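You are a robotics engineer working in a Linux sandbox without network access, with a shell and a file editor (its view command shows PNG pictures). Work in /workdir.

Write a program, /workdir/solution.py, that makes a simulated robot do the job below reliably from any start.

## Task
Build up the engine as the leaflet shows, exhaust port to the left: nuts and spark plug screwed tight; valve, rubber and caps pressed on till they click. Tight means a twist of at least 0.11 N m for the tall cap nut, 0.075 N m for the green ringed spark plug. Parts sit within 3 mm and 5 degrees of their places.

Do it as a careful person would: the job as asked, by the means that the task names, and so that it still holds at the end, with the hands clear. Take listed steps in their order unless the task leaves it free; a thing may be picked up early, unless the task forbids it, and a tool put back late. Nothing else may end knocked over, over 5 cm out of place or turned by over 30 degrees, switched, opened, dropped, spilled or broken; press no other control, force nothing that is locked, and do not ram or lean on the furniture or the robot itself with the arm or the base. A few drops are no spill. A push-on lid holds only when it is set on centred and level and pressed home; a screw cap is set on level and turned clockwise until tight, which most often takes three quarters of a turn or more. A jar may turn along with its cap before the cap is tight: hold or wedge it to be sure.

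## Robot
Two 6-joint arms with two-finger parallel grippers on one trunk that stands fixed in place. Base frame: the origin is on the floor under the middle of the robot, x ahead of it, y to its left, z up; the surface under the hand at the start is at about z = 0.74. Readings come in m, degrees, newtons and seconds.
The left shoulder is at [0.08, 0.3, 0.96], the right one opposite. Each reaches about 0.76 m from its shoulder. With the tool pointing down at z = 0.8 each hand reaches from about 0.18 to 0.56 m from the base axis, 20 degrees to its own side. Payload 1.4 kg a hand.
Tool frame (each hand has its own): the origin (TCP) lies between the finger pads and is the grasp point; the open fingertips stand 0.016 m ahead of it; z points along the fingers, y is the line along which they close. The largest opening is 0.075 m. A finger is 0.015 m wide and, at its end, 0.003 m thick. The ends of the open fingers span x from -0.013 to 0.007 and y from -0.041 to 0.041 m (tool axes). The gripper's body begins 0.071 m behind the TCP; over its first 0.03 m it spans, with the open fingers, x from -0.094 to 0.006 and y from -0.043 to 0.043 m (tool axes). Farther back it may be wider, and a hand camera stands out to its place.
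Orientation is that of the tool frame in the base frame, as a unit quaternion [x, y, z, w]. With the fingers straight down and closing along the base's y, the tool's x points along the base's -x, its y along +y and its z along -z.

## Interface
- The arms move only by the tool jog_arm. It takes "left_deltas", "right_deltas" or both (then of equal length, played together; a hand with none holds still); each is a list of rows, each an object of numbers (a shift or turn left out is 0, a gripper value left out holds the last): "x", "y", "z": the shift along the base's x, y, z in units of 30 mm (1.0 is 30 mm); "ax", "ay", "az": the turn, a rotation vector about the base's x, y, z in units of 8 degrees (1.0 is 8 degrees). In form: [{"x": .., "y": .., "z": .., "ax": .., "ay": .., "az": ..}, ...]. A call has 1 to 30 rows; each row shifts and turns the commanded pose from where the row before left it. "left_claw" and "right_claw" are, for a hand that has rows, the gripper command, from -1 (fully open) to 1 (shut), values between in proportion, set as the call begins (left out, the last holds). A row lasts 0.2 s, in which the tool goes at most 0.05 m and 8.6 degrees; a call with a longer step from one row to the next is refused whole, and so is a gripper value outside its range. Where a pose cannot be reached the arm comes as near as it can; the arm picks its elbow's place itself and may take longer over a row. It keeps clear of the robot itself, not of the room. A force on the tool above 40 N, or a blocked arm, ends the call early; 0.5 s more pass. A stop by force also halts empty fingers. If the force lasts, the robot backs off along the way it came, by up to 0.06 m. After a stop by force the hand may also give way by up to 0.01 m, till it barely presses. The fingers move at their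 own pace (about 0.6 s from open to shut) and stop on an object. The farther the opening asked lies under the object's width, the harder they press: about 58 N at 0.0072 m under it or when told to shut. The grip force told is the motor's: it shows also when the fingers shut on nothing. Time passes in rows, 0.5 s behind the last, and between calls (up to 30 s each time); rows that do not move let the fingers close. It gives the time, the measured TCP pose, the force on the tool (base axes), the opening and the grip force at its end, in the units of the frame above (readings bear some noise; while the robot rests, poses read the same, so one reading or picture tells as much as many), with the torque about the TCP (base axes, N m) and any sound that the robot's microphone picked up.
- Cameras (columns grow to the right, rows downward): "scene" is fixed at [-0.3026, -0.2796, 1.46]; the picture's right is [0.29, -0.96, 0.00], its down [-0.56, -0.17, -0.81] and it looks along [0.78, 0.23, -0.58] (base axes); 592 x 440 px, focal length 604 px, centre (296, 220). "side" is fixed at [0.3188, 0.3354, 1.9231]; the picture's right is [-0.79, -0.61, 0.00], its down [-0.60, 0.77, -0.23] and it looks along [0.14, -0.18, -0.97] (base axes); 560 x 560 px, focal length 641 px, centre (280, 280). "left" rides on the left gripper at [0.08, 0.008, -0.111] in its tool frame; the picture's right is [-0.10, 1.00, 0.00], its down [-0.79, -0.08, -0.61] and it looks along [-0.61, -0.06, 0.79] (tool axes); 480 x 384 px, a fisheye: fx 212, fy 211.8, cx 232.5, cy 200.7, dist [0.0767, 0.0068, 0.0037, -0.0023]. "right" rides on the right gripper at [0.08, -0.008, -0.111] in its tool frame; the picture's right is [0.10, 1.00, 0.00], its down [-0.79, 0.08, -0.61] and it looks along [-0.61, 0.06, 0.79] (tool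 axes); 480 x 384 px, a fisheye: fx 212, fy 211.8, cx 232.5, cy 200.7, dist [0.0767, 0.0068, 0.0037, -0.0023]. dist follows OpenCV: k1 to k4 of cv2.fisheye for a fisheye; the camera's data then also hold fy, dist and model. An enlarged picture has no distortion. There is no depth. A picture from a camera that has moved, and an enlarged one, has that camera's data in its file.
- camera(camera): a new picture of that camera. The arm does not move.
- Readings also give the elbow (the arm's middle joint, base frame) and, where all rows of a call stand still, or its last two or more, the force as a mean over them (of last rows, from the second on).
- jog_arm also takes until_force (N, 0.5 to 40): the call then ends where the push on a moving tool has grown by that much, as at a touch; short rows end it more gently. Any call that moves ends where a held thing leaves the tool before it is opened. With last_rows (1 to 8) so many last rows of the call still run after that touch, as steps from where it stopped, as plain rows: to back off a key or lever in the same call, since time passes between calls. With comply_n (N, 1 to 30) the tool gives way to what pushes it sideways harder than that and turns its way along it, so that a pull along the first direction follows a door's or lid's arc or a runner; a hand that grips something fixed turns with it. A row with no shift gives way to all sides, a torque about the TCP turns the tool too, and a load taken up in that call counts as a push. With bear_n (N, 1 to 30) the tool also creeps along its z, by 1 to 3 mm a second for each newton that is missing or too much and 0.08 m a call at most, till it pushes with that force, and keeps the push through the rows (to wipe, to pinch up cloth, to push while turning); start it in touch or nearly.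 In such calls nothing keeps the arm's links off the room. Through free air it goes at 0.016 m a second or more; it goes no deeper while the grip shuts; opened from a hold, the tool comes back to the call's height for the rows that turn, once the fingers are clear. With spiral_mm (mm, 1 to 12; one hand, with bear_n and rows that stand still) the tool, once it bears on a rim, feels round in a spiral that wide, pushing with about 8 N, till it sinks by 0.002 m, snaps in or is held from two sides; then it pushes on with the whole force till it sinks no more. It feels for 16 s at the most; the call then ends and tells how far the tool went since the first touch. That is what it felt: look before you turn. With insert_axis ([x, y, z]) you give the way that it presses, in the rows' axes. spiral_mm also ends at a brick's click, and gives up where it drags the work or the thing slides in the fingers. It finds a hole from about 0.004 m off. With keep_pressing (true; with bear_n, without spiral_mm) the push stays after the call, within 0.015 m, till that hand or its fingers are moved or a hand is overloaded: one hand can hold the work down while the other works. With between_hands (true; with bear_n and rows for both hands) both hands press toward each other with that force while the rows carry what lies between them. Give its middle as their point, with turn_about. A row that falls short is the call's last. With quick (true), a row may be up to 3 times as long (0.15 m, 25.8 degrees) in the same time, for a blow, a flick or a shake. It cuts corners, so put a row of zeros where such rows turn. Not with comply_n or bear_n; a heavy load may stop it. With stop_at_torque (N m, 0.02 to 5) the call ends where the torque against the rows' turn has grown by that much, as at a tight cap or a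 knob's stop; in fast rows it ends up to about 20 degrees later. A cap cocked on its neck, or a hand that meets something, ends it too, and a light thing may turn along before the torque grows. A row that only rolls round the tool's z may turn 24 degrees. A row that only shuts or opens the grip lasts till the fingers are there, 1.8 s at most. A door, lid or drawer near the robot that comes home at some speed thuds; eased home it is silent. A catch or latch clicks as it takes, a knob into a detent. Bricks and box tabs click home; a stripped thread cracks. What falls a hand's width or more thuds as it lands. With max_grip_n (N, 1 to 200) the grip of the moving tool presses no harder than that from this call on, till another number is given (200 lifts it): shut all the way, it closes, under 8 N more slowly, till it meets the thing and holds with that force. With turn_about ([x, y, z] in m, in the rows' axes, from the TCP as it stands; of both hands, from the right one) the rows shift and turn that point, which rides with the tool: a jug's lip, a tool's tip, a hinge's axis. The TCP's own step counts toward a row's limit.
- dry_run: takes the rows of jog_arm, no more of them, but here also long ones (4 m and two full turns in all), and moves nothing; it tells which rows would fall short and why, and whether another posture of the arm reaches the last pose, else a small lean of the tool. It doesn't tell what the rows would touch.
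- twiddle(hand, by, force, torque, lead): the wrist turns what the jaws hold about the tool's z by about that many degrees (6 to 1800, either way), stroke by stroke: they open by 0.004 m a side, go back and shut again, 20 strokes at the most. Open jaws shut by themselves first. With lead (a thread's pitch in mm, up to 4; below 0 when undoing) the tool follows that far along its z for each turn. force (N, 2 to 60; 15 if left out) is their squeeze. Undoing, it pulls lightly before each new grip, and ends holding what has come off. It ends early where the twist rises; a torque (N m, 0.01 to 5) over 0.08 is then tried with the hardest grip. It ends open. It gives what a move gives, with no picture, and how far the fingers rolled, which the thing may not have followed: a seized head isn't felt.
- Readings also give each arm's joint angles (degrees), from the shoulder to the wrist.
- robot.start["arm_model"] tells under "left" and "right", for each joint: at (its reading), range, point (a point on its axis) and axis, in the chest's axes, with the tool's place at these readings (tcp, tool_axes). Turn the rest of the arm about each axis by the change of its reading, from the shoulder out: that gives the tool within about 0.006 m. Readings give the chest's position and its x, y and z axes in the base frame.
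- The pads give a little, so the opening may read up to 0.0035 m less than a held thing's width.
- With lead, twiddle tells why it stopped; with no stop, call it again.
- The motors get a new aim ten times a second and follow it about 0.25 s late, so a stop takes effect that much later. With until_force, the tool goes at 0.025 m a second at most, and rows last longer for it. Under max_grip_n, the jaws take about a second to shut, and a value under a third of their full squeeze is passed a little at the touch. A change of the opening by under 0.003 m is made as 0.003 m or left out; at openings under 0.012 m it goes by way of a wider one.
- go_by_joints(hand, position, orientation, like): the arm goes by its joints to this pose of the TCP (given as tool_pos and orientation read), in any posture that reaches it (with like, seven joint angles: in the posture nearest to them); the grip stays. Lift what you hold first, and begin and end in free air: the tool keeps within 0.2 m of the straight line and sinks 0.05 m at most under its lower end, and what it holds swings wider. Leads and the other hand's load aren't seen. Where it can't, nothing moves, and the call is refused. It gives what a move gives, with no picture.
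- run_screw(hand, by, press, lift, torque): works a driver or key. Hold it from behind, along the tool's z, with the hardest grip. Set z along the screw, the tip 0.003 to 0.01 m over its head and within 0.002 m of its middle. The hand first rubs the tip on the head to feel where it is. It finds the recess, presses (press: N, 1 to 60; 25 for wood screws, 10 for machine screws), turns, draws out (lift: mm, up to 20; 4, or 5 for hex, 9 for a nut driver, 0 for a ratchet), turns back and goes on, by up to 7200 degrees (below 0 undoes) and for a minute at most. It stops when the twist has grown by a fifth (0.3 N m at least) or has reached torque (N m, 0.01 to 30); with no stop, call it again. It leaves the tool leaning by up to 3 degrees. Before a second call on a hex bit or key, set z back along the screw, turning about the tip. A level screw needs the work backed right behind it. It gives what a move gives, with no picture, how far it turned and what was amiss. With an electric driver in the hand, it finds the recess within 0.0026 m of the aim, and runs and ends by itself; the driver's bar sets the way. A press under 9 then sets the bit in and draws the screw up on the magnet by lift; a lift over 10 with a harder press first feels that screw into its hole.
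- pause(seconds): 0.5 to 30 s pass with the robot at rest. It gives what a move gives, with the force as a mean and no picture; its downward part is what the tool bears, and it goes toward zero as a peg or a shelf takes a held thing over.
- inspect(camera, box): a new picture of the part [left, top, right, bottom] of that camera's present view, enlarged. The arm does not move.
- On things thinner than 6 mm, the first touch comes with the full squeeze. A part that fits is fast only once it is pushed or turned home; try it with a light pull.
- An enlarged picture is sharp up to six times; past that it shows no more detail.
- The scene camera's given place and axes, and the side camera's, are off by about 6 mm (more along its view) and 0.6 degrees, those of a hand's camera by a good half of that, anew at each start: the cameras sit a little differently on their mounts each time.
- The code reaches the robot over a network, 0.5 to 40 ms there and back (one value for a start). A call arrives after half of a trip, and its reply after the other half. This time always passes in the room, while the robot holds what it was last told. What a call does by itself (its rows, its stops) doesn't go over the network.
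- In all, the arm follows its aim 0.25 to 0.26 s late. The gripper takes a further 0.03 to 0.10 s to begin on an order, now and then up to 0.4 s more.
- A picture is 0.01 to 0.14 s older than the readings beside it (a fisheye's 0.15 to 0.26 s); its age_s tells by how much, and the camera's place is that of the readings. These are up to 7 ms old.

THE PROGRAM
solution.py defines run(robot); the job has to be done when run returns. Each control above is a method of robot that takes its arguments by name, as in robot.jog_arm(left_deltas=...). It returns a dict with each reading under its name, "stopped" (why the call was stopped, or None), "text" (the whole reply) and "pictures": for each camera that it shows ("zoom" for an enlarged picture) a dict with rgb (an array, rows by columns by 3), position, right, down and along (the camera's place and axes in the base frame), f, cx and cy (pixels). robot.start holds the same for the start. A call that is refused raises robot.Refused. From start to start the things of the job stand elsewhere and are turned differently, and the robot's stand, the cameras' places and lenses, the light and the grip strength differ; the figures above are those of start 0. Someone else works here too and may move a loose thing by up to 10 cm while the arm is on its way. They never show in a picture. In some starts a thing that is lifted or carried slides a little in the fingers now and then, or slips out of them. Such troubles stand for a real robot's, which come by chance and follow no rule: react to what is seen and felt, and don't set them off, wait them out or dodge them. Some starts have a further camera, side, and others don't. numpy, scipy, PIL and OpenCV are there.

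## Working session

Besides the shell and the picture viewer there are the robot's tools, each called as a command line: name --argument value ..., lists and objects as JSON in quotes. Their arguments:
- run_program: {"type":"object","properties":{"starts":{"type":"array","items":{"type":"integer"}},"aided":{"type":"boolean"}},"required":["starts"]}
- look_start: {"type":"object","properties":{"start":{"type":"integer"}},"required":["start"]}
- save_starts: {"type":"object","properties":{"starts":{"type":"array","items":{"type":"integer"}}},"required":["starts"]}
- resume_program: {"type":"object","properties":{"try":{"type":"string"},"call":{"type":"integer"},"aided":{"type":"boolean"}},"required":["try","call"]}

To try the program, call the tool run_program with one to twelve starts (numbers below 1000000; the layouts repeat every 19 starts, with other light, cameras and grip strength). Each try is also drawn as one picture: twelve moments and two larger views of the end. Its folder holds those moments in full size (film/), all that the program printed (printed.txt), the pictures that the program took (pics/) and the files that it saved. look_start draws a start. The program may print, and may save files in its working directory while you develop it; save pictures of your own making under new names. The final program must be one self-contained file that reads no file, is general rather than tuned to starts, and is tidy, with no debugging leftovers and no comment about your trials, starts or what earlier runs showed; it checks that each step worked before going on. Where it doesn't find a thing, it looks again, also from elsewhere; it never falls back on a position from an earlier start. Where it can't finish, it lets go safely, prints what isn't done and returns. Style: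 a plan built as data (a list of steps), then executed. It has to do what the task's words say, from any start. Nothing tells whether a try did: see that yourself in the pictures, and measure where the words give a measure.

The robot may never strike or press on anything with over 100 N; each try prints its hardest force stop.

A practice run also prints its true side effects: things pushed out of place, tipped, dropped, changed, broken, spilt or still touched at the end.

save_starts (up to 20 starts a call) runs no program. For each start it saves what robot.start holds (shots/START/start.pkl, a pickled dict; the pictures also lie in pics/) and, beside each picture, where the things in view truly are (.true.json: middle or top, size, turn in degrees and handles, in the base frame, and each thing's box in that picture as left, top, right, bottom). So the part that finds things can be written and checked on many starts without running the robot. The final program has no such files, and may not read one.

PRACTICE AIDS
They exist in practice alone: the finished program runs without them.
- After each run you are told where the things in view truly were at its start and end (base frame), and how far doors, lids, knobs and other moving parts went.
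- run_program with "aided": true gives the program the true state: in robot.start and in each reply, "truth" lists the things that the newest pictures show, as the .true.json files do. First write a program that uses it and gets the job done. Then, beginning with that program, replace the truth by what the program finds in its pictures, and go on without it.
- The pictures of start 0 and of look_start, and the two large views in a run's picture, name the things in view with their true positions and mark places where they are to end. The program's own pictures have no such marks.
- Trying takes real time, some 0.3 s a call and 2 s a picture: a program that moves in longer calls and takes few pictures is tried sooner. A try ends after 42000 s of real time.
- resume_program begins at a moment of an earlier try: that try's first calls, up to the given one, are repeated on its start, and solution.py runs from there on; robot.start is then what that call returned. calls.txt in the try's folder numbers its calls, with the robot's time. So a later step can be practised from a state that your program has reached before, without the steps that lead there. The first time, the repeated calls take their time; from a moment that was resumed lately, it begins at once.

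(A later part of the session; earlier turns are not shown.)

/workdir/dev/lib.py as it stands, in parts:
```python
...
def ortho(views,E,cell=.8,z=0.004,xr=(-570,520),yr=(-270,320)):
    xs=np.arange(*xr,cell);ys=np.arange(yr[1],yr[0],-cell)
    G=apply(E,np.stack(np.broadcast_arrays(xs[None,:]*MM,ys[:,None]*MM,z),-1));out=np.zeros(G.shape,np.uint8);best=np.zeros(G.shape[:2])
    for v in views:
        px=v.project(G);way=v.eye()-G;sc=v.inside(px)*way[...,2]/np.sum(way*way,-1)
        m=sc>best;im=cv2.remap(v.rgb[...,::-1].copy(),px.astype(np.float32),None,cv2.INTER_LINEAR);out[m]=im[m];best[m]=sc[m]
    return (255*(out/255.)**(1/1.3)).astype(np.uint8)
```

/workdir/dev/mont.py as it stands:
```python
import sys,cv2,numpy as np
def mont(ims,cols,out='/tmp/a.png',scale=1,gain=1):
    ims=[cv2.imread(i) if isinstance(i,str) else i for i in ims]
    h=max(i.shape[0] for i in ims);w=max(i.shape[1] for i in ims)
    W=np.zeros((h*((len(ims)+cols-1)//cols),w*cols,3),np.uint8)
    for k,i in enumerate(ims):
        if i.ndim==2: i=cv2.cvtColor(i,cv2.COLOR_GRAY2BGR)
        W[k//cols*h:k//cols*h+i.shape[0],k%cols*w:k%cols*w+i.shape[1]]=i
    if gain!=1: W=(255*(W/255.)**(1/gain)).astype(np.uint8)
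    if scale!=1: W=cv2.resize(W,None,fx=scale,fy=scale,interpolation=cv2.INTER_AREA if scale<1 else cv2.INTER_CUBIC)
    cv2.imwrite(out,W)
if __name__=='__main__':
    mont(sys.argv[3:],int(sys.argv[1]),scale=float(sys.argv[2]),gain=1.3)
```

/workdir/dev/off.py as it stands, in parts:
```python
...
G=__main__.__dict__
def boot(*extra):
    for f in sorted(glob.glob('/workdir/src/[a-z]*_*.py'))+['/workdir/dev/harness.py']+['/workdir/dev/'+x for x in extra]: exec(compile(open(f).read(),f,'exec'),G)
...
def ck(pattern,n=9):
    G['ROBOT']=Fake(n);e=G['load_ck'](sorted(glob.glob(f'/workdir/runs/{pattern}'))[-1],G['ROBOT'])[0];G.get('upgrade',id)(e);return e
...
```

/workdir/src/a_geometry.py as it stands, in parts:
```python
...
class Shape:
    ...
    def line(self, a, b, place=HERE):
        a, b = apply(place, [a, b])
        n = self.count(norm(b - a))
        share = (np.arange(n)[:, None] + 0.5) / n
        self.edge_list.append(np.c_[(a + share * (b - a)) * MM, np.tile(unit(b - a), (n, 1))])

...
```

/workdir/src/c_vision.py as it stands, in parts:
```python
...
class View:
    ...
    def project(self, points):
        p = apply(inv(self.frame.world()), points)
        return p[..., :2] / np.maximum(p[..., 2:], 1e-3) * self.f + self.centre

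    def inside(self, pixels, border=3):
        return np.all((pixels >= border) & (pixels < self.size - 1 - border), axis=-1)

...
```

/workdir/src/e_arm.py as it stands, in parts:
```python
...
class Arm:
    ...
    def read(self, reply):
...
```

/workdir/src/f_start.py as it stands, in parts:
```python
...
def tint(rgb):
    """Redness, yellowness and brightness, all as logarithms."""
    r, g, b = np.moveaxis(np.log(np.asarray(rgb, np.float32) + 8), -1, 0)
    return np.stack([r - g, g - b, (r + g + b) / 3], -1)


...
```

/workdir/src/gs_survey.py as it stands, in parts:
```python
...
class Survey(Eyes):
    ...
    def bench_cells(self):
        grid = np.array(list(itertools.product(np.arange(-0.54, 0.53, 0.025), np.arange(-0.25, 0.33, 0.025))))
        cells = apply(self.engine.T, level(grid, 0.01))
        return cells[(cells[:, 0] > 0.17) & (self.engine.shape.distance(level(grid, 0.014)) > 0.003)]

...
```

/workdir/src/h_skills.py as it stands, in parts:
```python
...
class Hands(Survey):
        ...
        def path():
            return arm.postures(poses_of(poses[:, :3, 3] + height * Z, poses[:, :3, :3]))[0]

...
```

```bash
cd /workdir/dev
sed -n 61,76p lib.py
```

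```text
def undist(P,f=260,n=(560,480)):
    u,v=np.meshgrid(np.arange(n[0])+.5,np.arange(n[1])+.5);c=np.array([n[0]/2,n[1]*.62])
    K=np.array([[P['f'],0,P['cx']-.5],[0,P['fy'],P['cy']-.5],[0,0,1]])
    m=cv2.fisheye.distortPoints(np.dstack([(u-c[0])/f,(v-c[1])/f]).reshape(1,-1,2),K,P['dist']).reshape(n[1],n[0],2).astype(np.float32)
    return dict(P,rgb=cv2.remap(P['rgb'],m,None,cv2.INTER_CUBIC),f=f,cx=c[0],cy=c[1])
def unpack(d):
    hand=Frame(d['hand']);v=View(dict(rgb=cv2.imdecode(d['rgb'],1),f=d['f'],cx=d['cx'],cy=d['cy']),Frame(d['mount'],hand));v.d=d
    def cov(h,op): return [Body("finger", shape, pose((0, side * op / 2, 0)), h, 1.2 * MM) for side, shape in FINGERS.items()]+[Body("palm", PALM, np.eye(4), h, 3 * MM)]
    v.covers=cov(hand,d['opening']);v.others=cov(Frame(d['ohand']),d['oopening']);return v
def ortho(views,E,cell=.8,z=0.004,xr=(-570,520),yr=(-270,320)):
    xs=np.arange(*xr,cell);ys=np.arange(yr[1],yr[0],-cell)
    G=apply(E,np.stack(np.broadcast_arrays(xs[None,:]*MM,ys[:,None]*MM,z),-1));out=np.zeros(G.shape,np.uint8);best=np.zeros(G.shape[:2])
    for v in views:
        px=v.project(G);way=v.eye()-G;sc=v.inside(px)*way[...,2]/np.sum(way*way,-1)
        m=sc>best;im=cv2.remap(v.rgb[...,::-1].copy(),px.astype(np.float32),None,cv2.INTER_LINEAR);out[m]=im[m];best[m]=sc[m]
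    return (255*(out/255.)**(1/1.3)).astype(np.uint8)
```

```bash
cd /workdir/dev; cat > sv.py <<'EOF'
from off import *
boot('lay9.py');G.pop('upgrade')
import __main__
src=open('/workdir/dev/lib.py').read();exec(src[src.index('def unpack'):],G)
def load(n):
    d=f'{"046" if n<10 else "047"}_start{n}';f=max(glob.glob(f'/workdir/runs/{d}/ck_*'),key=lambda f:float(f.split('ck_')[1].split('_')[0]))
    e=ck(d+'/'+os.path.basename(f),n);views=[G['unpack'](x) for x in pickle.load(open(f'/workdir/runs/{d}/views.pkl','rb'))]
    for v in views: v.wide=v.d['wide'];v.arm=e.arms[v.d['side']=='right']
    return e,views
EOF
cat > t23.py <<'EOF'
from sv import *
out=[]
for n in (1,4):
    e,V=load(n);out.append(ortho([v for v in V if not v.wide],e.engine.T,cell=.75,yr=(-270,280)))
cv2.imwrite('/tmp/a.png',np.vstack(out))
EOF
python3 t23.py
```

```text
(no output)
```

View /tmp/a.png

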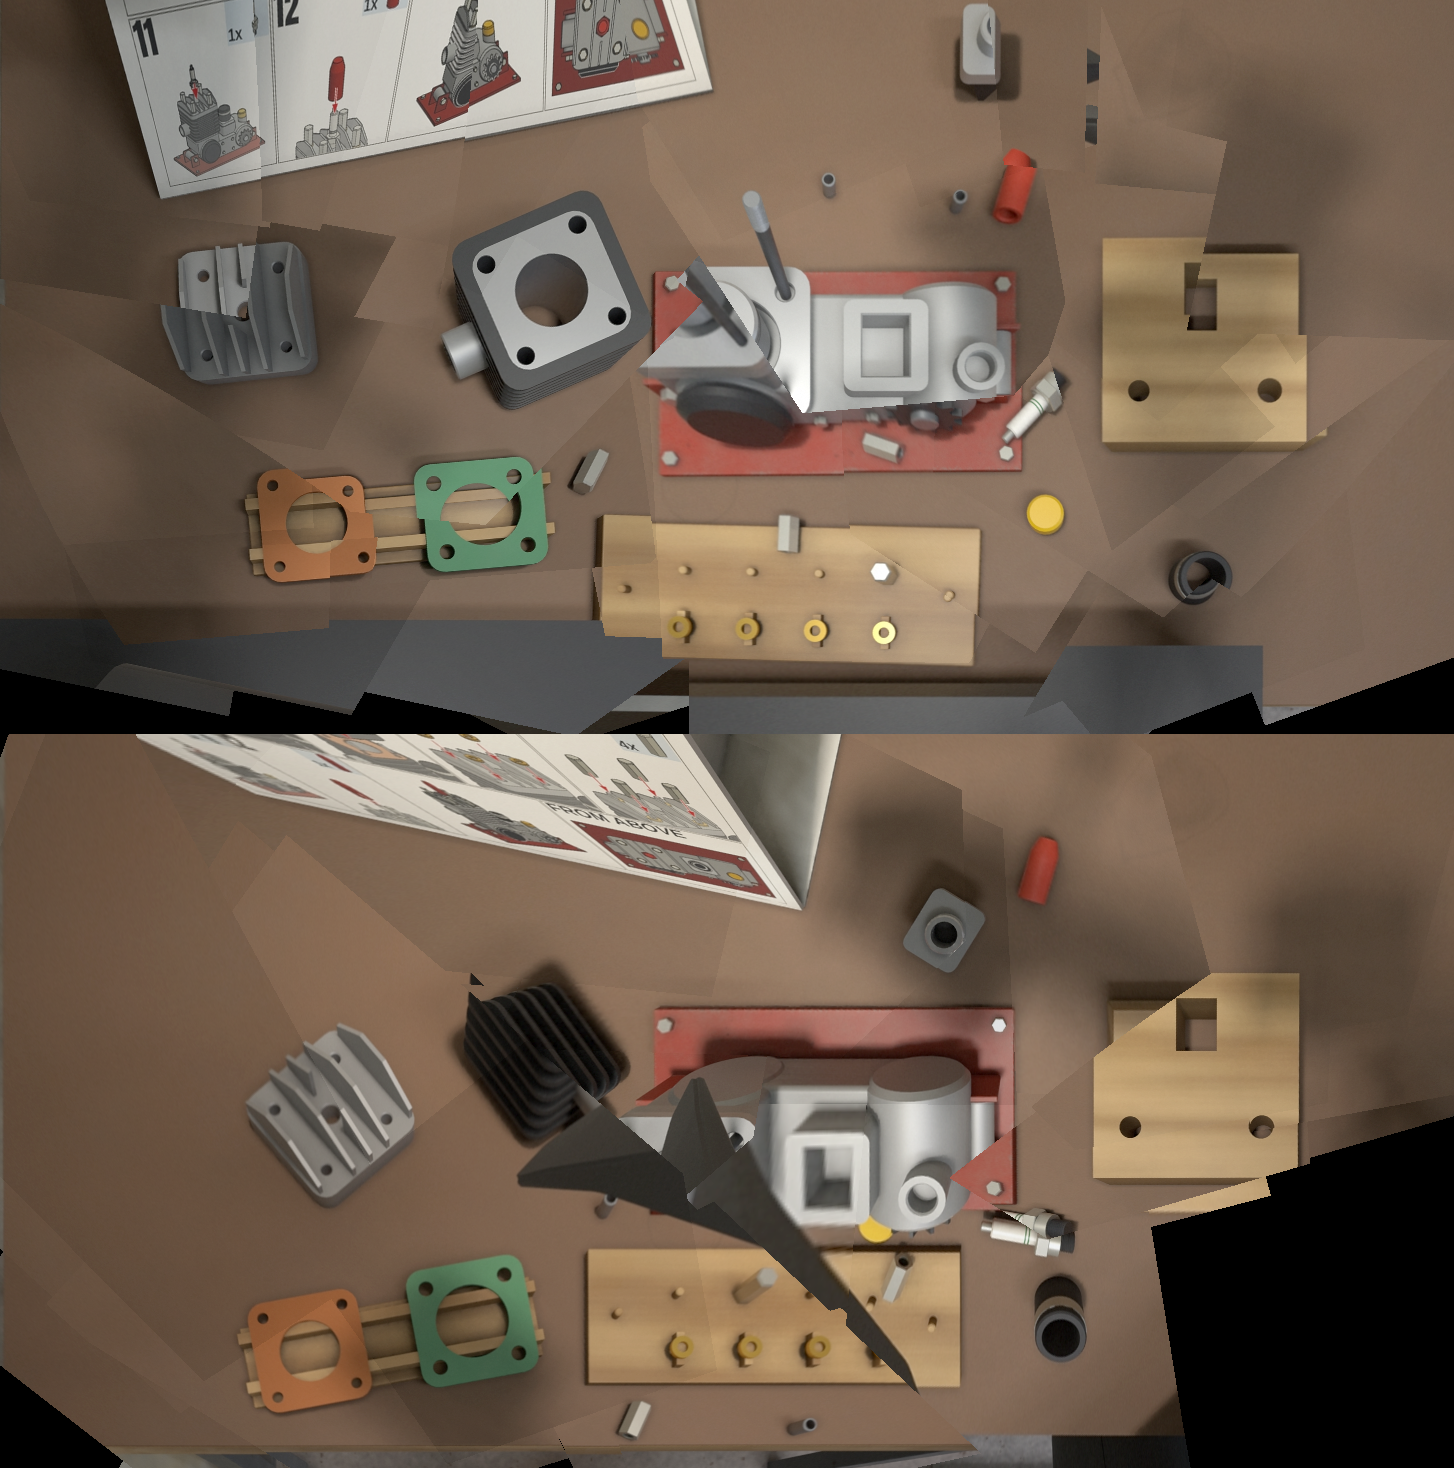

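```bash
cd /workdir/dev; cat > t24.py <<'EOF'
from sv import *
tiles=[]
for n in (0,1,5,8,12,17):
    e,V=load(n);cells=e.bench_cells();H=np.zeros((300,300),np.float32)
    for side in ('left','right'):
        W=[v for v in V if v.arm.side==side];S=[];per=[]
        for v in W:
            px=v.project(cells);px=px[v.inside(px)].astype(int);S.append(tint(v.soft[px[:,1],px[:,0]]));per.append(np.median(S[-1],0)[2] if len(px) else 0)
        m=np.median(np.vstack(S),0);print(n,side,m,'per view br',np.percentile(per,[10,50,90]))
        for v in W:
            if v.wide: continue
            t=(tint(v.soft[::2,::2])-m).reshape(-1,3);t=t[t[:,2]>-.7]
            H+=np.histogram2d(t[:,1],t[:,0],300,[[-.6,1.4],[-.9,1.1]])[0]
    im=cv2.applyColorMap((np.log1p(H[::-1])*25).clip(0,255).astype(np.uint8),cv2.COLORMAP_INFERNO)
    for a in np.arange(-.5,1.1,.5):
        cv2.line(im,(int((a+.9)*150),0),(int((a+.9)*150),300),(90,90,90));cv2.line(im,(0,int(300-(a+.6)*150)),(300,int(300-(a+.6)*150)),(90,90,90))
    tiles.append(im)
cv2.imwrite('/tmp/a.png',np.vstack([np.hstack(tiles[:3]),np.hstack(tiles[3:])]))
EOF
python3 t24.py
```

```text
0 left [0.25 0.27 4.4 ] per view br [4.25 4.34 4.53]
0 right [0.31 0.29 4.4 ] per view br [4.34 4.43 4.55]
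1 left [0.21 0.2  4.41] per view br [4.06 4.43 4.73]
1 right [0.23 0.22 4.52] per view br [4.41 4.52 4.6 ]
5 left [0.18 0.19 4.31] per view br [4.16 4.3  4.36]
5 right [0.22 0.19 4.45] per view br [4.34 4.46 4.59]
8 left [0.22 0.21 4.43] per view br [4.13 4.46 4.62]
8 right [0.22 0.22 4.45] per view br [4.35 4.45 4.51]
12 left [0.18 0.23 4.33] per view br [4.13 4.32 4.57]
12 right [0.21 0.24 4.48] per view br [4.37 4.48 4.54]
17 left [0.26 0.27 4.55] per view br [4.43 4.61 4.69]
17 right [0.26 0.26 4.49] per view br [4.39 4.51 4.66]
```

View /tmp/a.png

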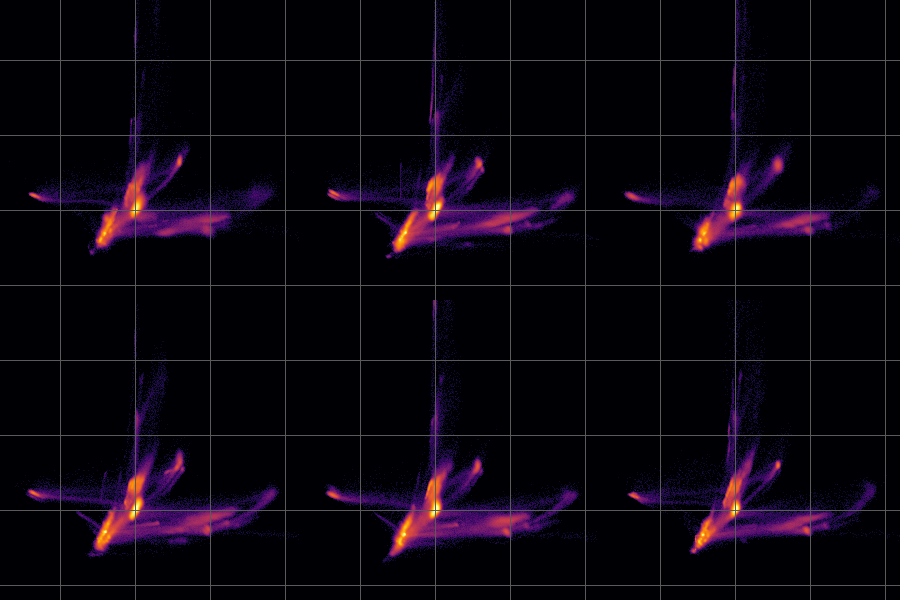

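```bash
cd /workdir; wc -l src/*.py dev/*.py | tail -50
```

```text
    29 dev/exp5.py
    30 dev/exp6.py
    34 dev/exp7.py
    28 dev/exp8.py
    22 dev/exp9.py
    65 dev/exp_base.py
    23 dev/grip1.py
    12 dev/grip2.py
    45 dev/grip3.py
    67 dev/harness.py
    34 dev/kin0.py
    65 dev/lay9.py
    76 dev/lib.py
     9 dev/mock.py
    13 dev/mont.py
    27 dev/off.py
    75 dev/parts1.py
    17 dev/parts2.py
    12 dev/parts3.py
    19 dev/parts4.py
    10 dev/parts5.py
     5 dev/rec.py
     4 dev/sub.py
     9 dev/sv.py
    14 dev/t1.py
    13 dev/t10.py
     4 dev/t11.py
     6 dev/t12.py
    10 dev/t13.py
    17 dev/t14.py
    10 dev/t15.py
     5 dev/t16.py
     8 dev/t17.py
    18 dev/t18.py
    22 dev/t19.py
    12 dev/t2.py
     7 dev/t20.py
    17 dev/t21.py
     8 dev/t22.py
     5 dev/t23.py
    18 dev/t24.py
    27 dev/t3.py
    12 dev/t4.py
    12 dev/t5.py
    14 dev/t6.py
     7 dev/t7.py
    10 dev/t8.py
     7 dev/t9.py
    26 dev/tri.py
  3847 total
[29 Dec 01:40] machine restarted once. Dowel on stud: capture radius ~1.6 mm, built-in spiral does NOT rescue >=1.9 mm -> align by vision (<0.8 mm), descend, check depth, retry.
dev/lay9.py: hard-coded layout 9 + plan() helper for physics tests. src/h_skills.py: take / line_up / insert.
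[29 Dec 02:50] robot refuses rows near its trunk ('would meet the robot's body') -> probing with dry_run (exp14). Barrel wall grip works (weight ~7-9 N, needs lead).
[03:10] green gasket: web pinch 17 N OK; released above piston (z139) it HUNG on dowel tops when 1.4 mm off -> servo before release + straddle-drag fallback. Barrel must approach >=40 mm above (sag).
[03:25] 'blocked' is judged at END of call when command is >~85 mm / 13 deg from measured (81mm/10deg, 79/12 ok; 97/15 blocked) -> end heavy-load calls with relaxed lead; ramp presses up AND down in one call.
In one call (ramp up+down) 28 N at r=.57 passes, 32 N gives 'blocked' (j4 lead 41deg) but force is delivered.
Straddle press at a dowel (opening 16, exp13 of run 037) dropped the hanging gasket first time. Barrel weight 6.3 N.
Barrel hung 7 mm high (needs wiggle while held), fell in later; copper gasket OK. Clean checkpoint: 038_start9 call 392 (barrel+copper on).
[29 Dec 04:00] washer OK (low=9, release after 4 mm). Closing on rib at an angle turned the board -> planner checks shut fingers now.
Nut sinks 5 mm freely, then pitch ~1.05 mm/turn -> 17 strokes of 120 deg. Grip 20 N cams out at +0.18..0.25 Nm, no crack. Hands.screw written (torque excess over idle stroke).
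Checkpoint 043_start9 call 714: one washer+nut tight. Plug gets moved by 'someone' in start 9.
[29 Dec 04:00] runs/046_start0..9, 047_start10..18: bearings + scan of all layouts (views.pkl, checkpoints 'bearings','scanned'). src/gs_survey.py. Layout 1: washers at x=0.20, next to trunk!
```

```bash
cd /workdir; cat src/a_geometry.py src/b_shapes.py
```

```text
import collections
import itertools
import math

import cv2
import numpy as np
from scipy.spatial import ConvexHull
from scipy.spatial.transform import Rotation

cv2.setNumThreads(1)

MM = 1e-3
DEG = math.pi / 180
TABLE = 0.74
X, Y, Z = np.eye(3)


class Trouble(Exception):
    """A step did not come out as it should."""


# ---------------------------------------------------------------- geometry

def unit(v):
    return v / np.maximum(np.linalg.norm(v, axis=-1, keepdims=True), 1e-12)


def norm(v):
    return float(np.linalg.norm(v))


def wrap(angle, period=2 * math.pi):
    return (angle + period / 2) % period - period / 2


def rot(vector):
    return cv2.Rodrigues(np.asarray(vector, float))[0]


def rotvec(matrix):
    return Rotation.from_matrix(matrix).as_rotvec()


def pose(position=(0, 0, 0), matrix=None):
    T = np.eye(4)
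    T[:3, 3] = position
    if matrix is not None:
        T[:3, :3] = matrix
    return T


def turn(axis, angle):
    return pose(matrix=rot(np.asarray(axis, float) * angle))


def inv(T):
    return pose(-T[:3, :3].T @ T[:3, 3], T[:3, :3].T)


def apply(T, points):
    return np.asarray(points, float) @ T[:3, :3].T + T[:3, 3]


def shifted(T, by):
    return pose(T[:3, 3] + by, T[:3, :3])


def about(point, matrix):
    """The motion that turns everything round a point."""
    return pose(point - matrix @ point, matrix)


def nudge(T, step):
    """T moved by a shift and a turn given in its own axes."""
    return T @ pose(step[:3], rot(step[3:]))


def between(A, B):
    """The step, in A's axes, that nudges A to B."""
    D = inv(A) @ B
    return np.r_[D[:3, 3], rotvec(D[:3, :3])]


def gap(A, B):
    """The shift and the turn from A to B, in base axes."""
    return np.r_[B[:3, 3] - A[:3, 3], rotvec(B[:3, :3] @ A[:3, :3].T)]


def blend(A, B, share):
    step = gap(A, B) * share
    return pose(A[:3, 3] + step[:3], rot(step[3:]) @ A[:3, :3])


def swing(a, b):
    """The least turn that takes direction a to direction b."""
    axis = np.cross(a, b)
    return rot(unit(axis) * math.atan2(norm(axis), float(np.dot(a, b))))


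def angle(a, b):
    return math.atan2(norm(np.cross(a, b)), float(np.dot(a, b)))


def heading(v):
    return math.atan2(v[1], v[0])


def compass(yaw):
    return np.array([math.cos(yaw), math.sin(yaw), 0.0])


def polygon(radius, corners, phase=0.0):
    a = phase + np.arange(corners) * 2 * math.pi / corners
    return radius * np.c_[np.cos(a), np.sin(a)]


def rounded(width, depth, radius, steps=4):
    """The outline of a rectangle with round corners."""
    points = []
    for k, (sx, sy) in enumerate([(1, 1), (-1, 1), (-1, -1), (1, -1)]):
        a = (k + np.linspace(0, 1, steps + 1 if radius else 1)) * math.pi / 2
        points.append(np.c_[sx * (width / 2 - radius) + radius * np.cos(a),
                            sy * (depth / 2 - radius) + radius * np.sin(a)])
    return np.vstack(points)


def level(outline, z):
    return np.c_[outline, np.full(len(outline), float(z))]


def at(x=0.0, y=0.0, z=0.0, axis=Z):
    """A place in a shape (mm), with its z along the given axis."""
    return pose((x, y, z), swing(Z, np.asarray(axis, float)))


HERE = at()


class Shape:
    """A rigid thing, drawn in mm: its sharp edges, its round flanks and convex solids with colours."""

    def __init__(self, spacing):
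        self.spacing = spacing
        self.edge_list, self.flank_list, self.hulls, self.colours = [], [], [], []
        self.bore = 0.0

    def count(self, length, least=1):
        return max(least, round(length / self.spacing))

    def line(self, a, b, place=HERE):
        a, b = apply(place, [a, b])
        n = self.count(norm(b - a))
        share = (np.arange(n)[:, None] + 0.5) / n
        self.edge_list.append(np.c_[(a + share * (b - a)) * MM, np.tile(unit(b - a), (n, 1))])

    def loop(self, outline, z, place=HERE):
        points = level(outline, z)
        for a, b in zip(points, np.roll(points, -1, 0)):
            self.line(a, b, place)

    def ring(self, radius, z, place=HERE):
        circle = polygon(1.0, self.count(2 * math.pi * radius, 12), 0.1)
        along = level(circle @ [[0, 1], [-1, 0]], 0) @ place[:3, :3].T
        self.edge_list.append(np.c_[apply(place, level(circle * radius, z)) * MM, along])

    def flank(self, low, high, place=HERE):
        """The outline of a cone between two (radius, z) pairs; it depends on the viewpoint."""
        n = self.count(abs(high[1] - low[1]))
        share = (np.arange(n) + 0.5) / n
        radius, z = (low[k] + share * (high[k] - low[k]) for k in (0, 1))
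        slope = (high[0] - low[0]) / (high[1] - low[1])
        self.flank_list.append(np.c_[apply(place, np.outer(z, Z)) * MM, np.tile(place[:3, 2], (n, 1)),
                                     radius * MM, np.full(n, slope)])

    def solid(self, points, colour, place=HERE):
        self.hulls.append(apply(place, points) * MM)
        self.colours.append(colour)

    def box(self, low, high, colour, place=HERE):
        self.solid(list(itertools.product(*zip(low, high))), colour, place)

    def lathe(self, profile, colour, place=HERE, rings=None):
        """A convex turned piece through (radius, z) pairs."""
        for k, (radius, z) in enumerate(profile):
            if rings is None or k in rings:
                self.ring(radius, z, place)
        for low, high in zip(profile, profile[1:]):
            if abs(high[1] - low[1]) > 2.2:
                self.flank(low, high, place)
        self.solid(np.vstack([level(polygon(r, 16), z) for r, z in profile]), colour, place)

    def prism(self, outline, low, high, colour, place=HERE, loops=(0, 1), uprights=True):
        for k in loops:
            self.loop(outline, (low, high)[k], place)
        if uprights:
            for x, y in outline:
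                self.line((x, y, low), (x, y, high), place)
        self.solid(np.vstack([level(outline, low), level(outline, high)]), colour, place)

    def slab(self, width, depth, radius, low, high, colour, place=HERE, loops=(0, 1)):
        """A block with round upright corners."""
        self.prism(rounded(width, depth, radius), low, high, colour, place, loops, uprights=False)
        if high - low > 4:
            for x, y in rounded(width - 2 * radius, depth - 2 * radius, 0):
                self.flank((radius, low), (radius, high), place @ at(x, y))

    def finish(self):
        self.edges = np.vstack(self.edge_list + [np.zeros((0, 6))])
        self.flanks = np.vstack(self.flank_list + [np.zeros((0, 8))])
        faces = []
        for points in self.hulls:
            planes = ConvexHull(points).equations
            faces.append(planes[np.unique(planes.round(4) + 0.0, axis=0, return_index=True)[1]])
        self.planes = np.vstack(faces).astype(np.float32)
        self.first = np.cumsum([0] + [len(f) for f in faces[:-1]])
        self.corners = np.vstack(self.hulls)
        self.low, self.high = self.corners.min(0), self.corners.max(0)
        self.middle = (self.low + self.high) / 2
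        skin = np.vstack([self.corners, self.edges[:, :3]])
        skin = skin[np.unique(np.round(skin / self.spacing / (3 * MM)), axis=0, return_index=True)[1]]
        self.skin = np.c_[skin, np.zeros(len(skin))]
        self.radius = float(np.linalg.norm(self.corners - self.middle, axis=1).max())
        return self

    def outline(self, eye):
        """Points and directions of all edges that may show from the eye, and which of them exist."""
        centre, axis = self.flanks[:, :3], self.flanks[:, 3:6]
        radius, slope = self.flanks[:, 6:7], self.flanks[:, 7:8]
        up = np.sum((eye - centre) * axis, 1, keepdims=True)
        out = eye - centre - up * axis
        far = np.linalg.norm(out, axis=1, keepdims=True) + 1e-9
        cosine = (radius + slope * up) / far
        exists = np.abs(cosine[:, 0]) < 0.97
        sine = np.sqrt(1 - np.minimum(cosine ** 2, 1))
        radial = [cosine * out / far + sign * sine * np.cross(axis, out / far) for sign in (1, -1)]
        points = np.vstack([self.edges[:, :3]] + [centre + radius * r for r in radial])
        along = np.vstack([self.edges[:, 3:]] + [unit(axis + slope * r) for r in radial])
        return points, along, np.r_[np.ones(len(self.edges), bool), exists, exists]

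    def entry(self, eye, points, grow):
        """For each ray from the eye to a point and each solid: the share of the way at which it enters."""
        start = self.planes[:, :3] @ eye.astype(np.float32) + self.planes[:, 3] - np.float32(grow)
        rate = self.planes[:, :3] @ (points - eye).T.astype(np.float32)
        rate[np.abs(rate) < 1e-9] = 1e-9
        share = -start[:, None] / rate
        enter = np.maximum.reduceat(np.where(rate < 0, share, np.float32(0)), self.first)
        leave = np.minimum.reduceat(np.where(rate > 0, share, np.float32(1e9)), self.first)
        return np.where(enter < leave, enter, np.inf)

    def hides(self, eye, points, grow):
        way = points - eye
        share = np.clip(way @ (self.middle - eye) / np.sum(way * way, 1), 0, 1)
        near = np.linalg.norm(eye + share[:, None] * way - self.middle, axis=1) < self.radius + 2 * max(grow, 0)
        hidden = np.zeros(len(points), bool)
        if near.any():
            hidden[near] = self.entry(eye, points[near], grow).min(0) < 1
        return hidden

    def distance(self, points):
        """About how far each point is outside the shape; below zero inside it."""
        heights = self.planes[:, :3] @ points.T.astype(np.float32) + self.planes[:, 3:]
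        outside = np.maximum.reduceat(heights, self.first).min(0)
        return np.maximum(outside, self.bore * MM - np.hypot(*points[:, :2].T)) if self.bore else outside

    def gap(self, points, radii):
        """The least gap to a set of balls; gaps over 4 cm are only rough."""
        far = np.linalg.norm(points - np.clip(points, self.low, self.high), axis=1) - radii
        near = far < 0.04
        if near.any():
            far[near] = np.maximum(self.distance(points[near]) - radii[near], np.where(far[near] > 0, far[near], -1))
        return float(far.min())


# ---------------------------------------------------------------- the things (mm)

STUDS = [(29, 29), (-29, -29), (29, -29), (-29, 29)]
DECK, STUD_TOP = 92.0, 184.2


def engine_shape():
    s = Shape(2.5)
    s.prism(rounded(269.5, 149.3, 0), 0, 5.6, "red", at(55.1))
    for x, y in itertools.product((-69, 179.2), (-64, 64)):
        s.prism(polygon(5.5, 6), 5.6, 10.1, "grey", at(x, y), loops=(1,), uprights=False)
    s.slab(86.2, 86.2, 12, 84, DECK, "grey", loops=(1,))
    s.box((-39, -39, 10), (39, 39, 84), "grey")
    s.ring(26.6, DECK)
    for x, y in STUDS:
        s.lathe([(3.2, DECK), (3.2, 167.7)], "black", at(x, y), rings=(1,))
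        s.lathe([(3.35, 167.7), (3.35, STUD_TOP)], "grey", at(x, y), rings=(1,))
    for x, y in STUDS[:2]:
        s.ring(5.65, DECK, at(x, y))
    s.lathe([(21.1, 96), (21.1, 130.5), (19.6, 132.2)], "grey", rings=(1, 2))
    for z in (128, 126.4, 124.4, 122.7):
        s.ring(21.1, z)
    s.slab(48, 52.1, 6, 72, 86.2, "grey", at(86), loops=())
    s.loop(rounded(48, 52.1, 6), 88, at(86))
    s.loop(rounded(28.4, 36.5, 0), 88, at(86))
    s.loop(rounded(26.8, 34.8, 0), 87, at(86))
    s.lathe([(13.45, 78), (13.45, 86.2)], "grey", at(140, -12), rings=())
    s.ring(13.45, 88, at(140, -12))
    s.ring(8.15, 87.7, at(140, -12))
    s.lathe([(34.3, -32.3), (34.3, 32.3)], "grey", at(124.1, 0, 45.7, Y))
    s.lathe([(34.9, 43.4), (34.9, 51.9), (29, 58)], "black", at(0, 0, 42.9, -Y))
    s.solid(np.vstack([level(polygon(22, 12), z) for z in (32, 50)]), "black", at(124.1, 0, 45.7, -Y))
    s.box((0, -31, 10), (130, 31, 72), "grey")
    s.box((-40, -39, 10), (100, -31, 62), "grey")
    for x in (-57.8, 173.9):
        s.lathe([(10.4, -19), (10.4, 19)], "grey", at(x, 0, 22.1, Y), rings=())
        for side in (-1, 1):
            s.box((x - 12, side * 20, 6), (x + 12, side * 30, 34), "red")
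    return s.finish()


def stud_tips_shape():
    s = Shape(0.8)
    for x, y in STUDS:
        s.lathe([(3.35, 170), (3.35, STUD_TOP)], "grey", at(x, y), rings=(1,))
    return s.finish()


def hexagon(across):
    return polygon(across / math.sqrt(3), 6)


def oil_cap_shape():
    s = Shape(1.0)
    s.lathe([(6.8, 0), (8, 1.2), (8, 10.2)], "yellow")
    s.ring(8.05, 6.3)
    s.ring(8.05, 3.7)
    s.lathe([(13, 10.2), (13, 22.2), (11, 24.2)], "yellow")
    return s.finish()


def valve_shape():
    s = Shape(1.5)
    tip, neck = level(rounded(4, 32, 0), 0), level(rounded(26, 34, 0), 22)
    s.solid(np.vstack([tip, neck, neck + 4 * Z]), "black")
    s.loop(tip[:, :2], 0)
    for low, high in zip(tip, neck):
        s.line(low, high)
    s.slab(44, 48, 6, 26, 34, "grey")
    s.lathe([(13, 34), (13, 43), (12, 44)], "grey")
    s.ring(8.9, 44)
    return s.finish()


def rubber_shape():
    s = Shape(1.2)
    s.lathe([(18, 0), (18, 29), (17, 30)], "black")
    s.lathe([(18.35, 18), (18.35, 25.2)], "grey")
    s.ring(13.3, 30)
    s.ring(14, 0)
    return s.finish()


def dowel_shape():
    s = Shape(0.8)
    s.lathe([(4.3, 0), (5, 0.5), (5, 15.5), (4.3, 16)], "grey")
    s.ring(3.65, 0)
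    s.ring(3.65, 16)
    return s.finish()


def gasket_shape(width, bore, hole, colour):
    s = Shape(2.0)
    s.slab(width, width, 12, 0, 1.5, colour)
    for z in (0, 1.5):
        s.ring(bore, z)
        for x, y in STUDS:
            s.ring(hole, z, at(x, y))
    s.bore = bore
    return s.finish()


def barrel_shape():
    s = Shape(2.5)
    s.lathe([(25.5, 0), (25.5, 10)], "black", rings=(0,))
    for z in np.linspace(10, 71, 7):
        s.slab(94, 94, 12, z, z + 3, "black")
    s.slab(76, 76, 12, 10, 73, "black", loops=())
    s.prism(rounded(76, 76, 12), 73, 74.1, "grey", loops=(1,), uprights=False)
    s.ring(21.2, 74.1)
    for x, y in STUDS:
        s.ring(5.25, 74.1, at(x, y))
    s.lathe([(15, 38), (15, 68)], "grey", at(0, 0, 38, -X), rings=(1,))
    s.ring(11.4, 68, at(0, 0, 38, -X))
    s.bore = 21.2
    return s.finish()


def head_shape():
    s = Shape(2.0)
    s.slab(94, 94, 12, 0, 12, "grey")
    s.ring(7.6, 12)
    for x, y in STUDS:
        s.ring(4.4, 12, at(x, y))
    sideways = pose(matrix=np.c_[Y, Z, X])
    for side in (1, -1):
        for x, end, top in ((15.1, 46, 14.7), (43, 40, 12.9)):
            outline = np.array([(-end, 12), (end, 12), (end, 18.7), (top, 32), (-top, 32), (-end, 18.7)])
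            s.prism(outline, side * x - 1.5, side * x + 1.5, "grey", sideways)
        s.prism(np.array([(17, 12), (46, 12), (46, 18.7), (17, 30.6)]) * [side, 1], -1.5, 1.5, "grey", sideways)
    return s.finish()


def washer_shape():
    s = Shape(0.8)
    s.lathe([(8, 0), (8, 2.5)], "yellow")
    s.ring(3.9, 0)
    s.ring(3.9, 2.5)
    return s.finish()


def nut_shape():
    s = Shape(0.8)
    s.prism(hexagon(13), 0, 24.8, "grey")
    s.solid(np.vstack([level(hexagon(13), 24.8), level(hexagon(11), 26)]), "grey")
    s.loop(hexagon(11), 26)
    s.ring(4.4, 0)
    return s.finish()


def plug_shape():
    s = Shape(1.0)
    s.lathe([(5.5, 0), (6.8, 1), (6.8, 12)], "black", rings=(0, 2))
    s.lathe([(10, 12), (10, 20)], "grey")
    s.prism(hexagon(20.6), 20, 29.2, "grey")
    s.lathe([(6, 29.2), (6, 60.4), (5, 61.9)], "grey")
    s.lathe([(3, 61.9), (3, 69.3)], "grey")
    for z in (33.9, 35, 36.4, 37.5):
        s.ring(6.05, z)
    return s.finish()


def plug_cap_shape():
    s = Shape(1.0)
    s.lathe([(10.5, 0), (10.5, 36), (7, 46)], "red", rings=(0, 2))
    s.ring(7.8, 0)
    return s.finish()


WASHER_RIBS = [(x, -27) for x in (-75, -25, 25, 75)]
PEGS = [(x, 15) for x in (-75, -25, 25, 75)] + [(-120, 0), (120, 0)]


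def board_shape():
    s = Shape(2.5)
    s.prism(rounded(279.5, 99.5, 0), 0, 8, "wood")
    for x, y in PEGS:
        s.lathe([(3, 8), (3, 14)], "wood", at(x, y))
    for x, y in WASHER_RIBS:
        s.prism(rounded(6, 24, 0), 8, 15, "wood", at(x, y))
    return s.finish()


def rack_shape():
    s = Shape(2.5)
    s.prism(rounded(220, 60, 0), 0, 4, "wood")
    for y in (-18, 18):
        s.prism(rounded(220, 8, 0), 4, 14, "wood", at(0, y))
    return s.finish()


def block_shape():
    s = Shape(3.0)
    s.prism(rounded(140, 140, 0), 0, 28, "wood")
    s.loop(rounded(27.8, 35.8, 0), 28, at(0, 35))
    s.ring(7.45, 28, at(-45, -35))
    s.ring(8.45, 28, at(45, -35))
    return s.finish()


def leaflet_shape():
    s = Shape(6.0)
    face = pose((0, 0, 6.5), rot(X * 60 * DEG)) @ at(0, 150)
    s.prism(rounded(420, 300, 0), -3, 0, "paper", face, loops=(1,), uprights=False)
    s.box((-210, 0, 0), (210, 170, 5), "paper")
    return s.finish()


# Along a finger: z, the x of its sloping edge, and the y of its inner and outer faces.
FINGER = np.array([(16, -5.5, -0.1, 2.8), (-10.8, -29.7, 0.7, 7.5), (-28, -45.5, 1.8, 14.7), (-40, -62, 2.6, 19.7),
                   (-46, -77, 3.0, 22.2), (-50, -96, 3.0, 24), (-59, -96, 3.0, 25)])
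FINGER_EDGE = 5.5


def finger_shape(side):
    s = Shape(2.0)
    cuts = np.array([[(FINGER_EDGE, side * outer, z), (FINGER_EDGE, side * inner, z), (x, side * inner, z),
                      (x, side * min(outer, 15), z)] for z, x, inner, outer in FINGER])
    for k in range(len(cuts) - 1):
        s.solid(np.vstack(cuts[k:k + 2]), "black")
        for a, b in zip(cuts[k, :3], cuts[k + 1, :3]):
            if k < 3:
                s.line(a, b)
    s.line(cuts[0, 0], cuts[0, 1])
    s.line(cuts[0, 1], cuts[0, 2])
    s.box((-96, -side * 30, -68), (6, side * 25, -59), "black")
    return s.finish()


def palm_shape():
    s = Shape(3.0)
    s.box((-95, -44, -86), (6, 44, -66), "black")
    s.solid(np.vstack([level(polygon(32, 12), z) for z in (-86, -200)]), "black", at(-43.5))
    return s.finish()


def camera_shape():
    s = Shape(3.0)
    s.box((-20, -12, -132), (100, 12, -112), "black")
    return s.finish()


def finger_balls():
    """Balls (x, y, z, radius) that cover the finger on the +y side; they are finest at the tip."""
    balls = []
    for z in (16, 13, 10, 6, 2, -3, -9, -16, -24, -33, -42, -50, -60):
        far, inner, outer = (np.interp(-z, -FINGER[:, 0], FINGER[:, k]) for k in (1, 2, 3))
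        radius = min((outer - inner) / 2, (16 - z) / 8)
        for x in np.linspace(FINGER_EDGE - radius, far + radius, 2 + round((FINGER_EDGE - far) / (4 + 2 * radius))):
            balls += [(x, y, z, radius) for y in {round(inner + radius, 1), round(outer - radius, 1)}]
    return np.array(balls) * MM


FINGER_BALLS = finger_balls()
PALM_BALLS = np.array([(x, y, -74, 14) for x in (-84, -64, -44, -24, -4) for y in (-32, -11, 11, 32)]
                      + [(-43.5, 0, z, 32) for z in (-100, -125, -150, -175)] + [(-80, 0, -95, 18)]
                      + [(x, 0, -124, 10) for x in (0, 18, 36, 54, 70)] + [(88, 0, -121, 21)]) * MM
FINGERS, PALM, CAMERA = {side: finger_shape(side) for side in (1, -1)}, palm_shape(), camera_shape()
```

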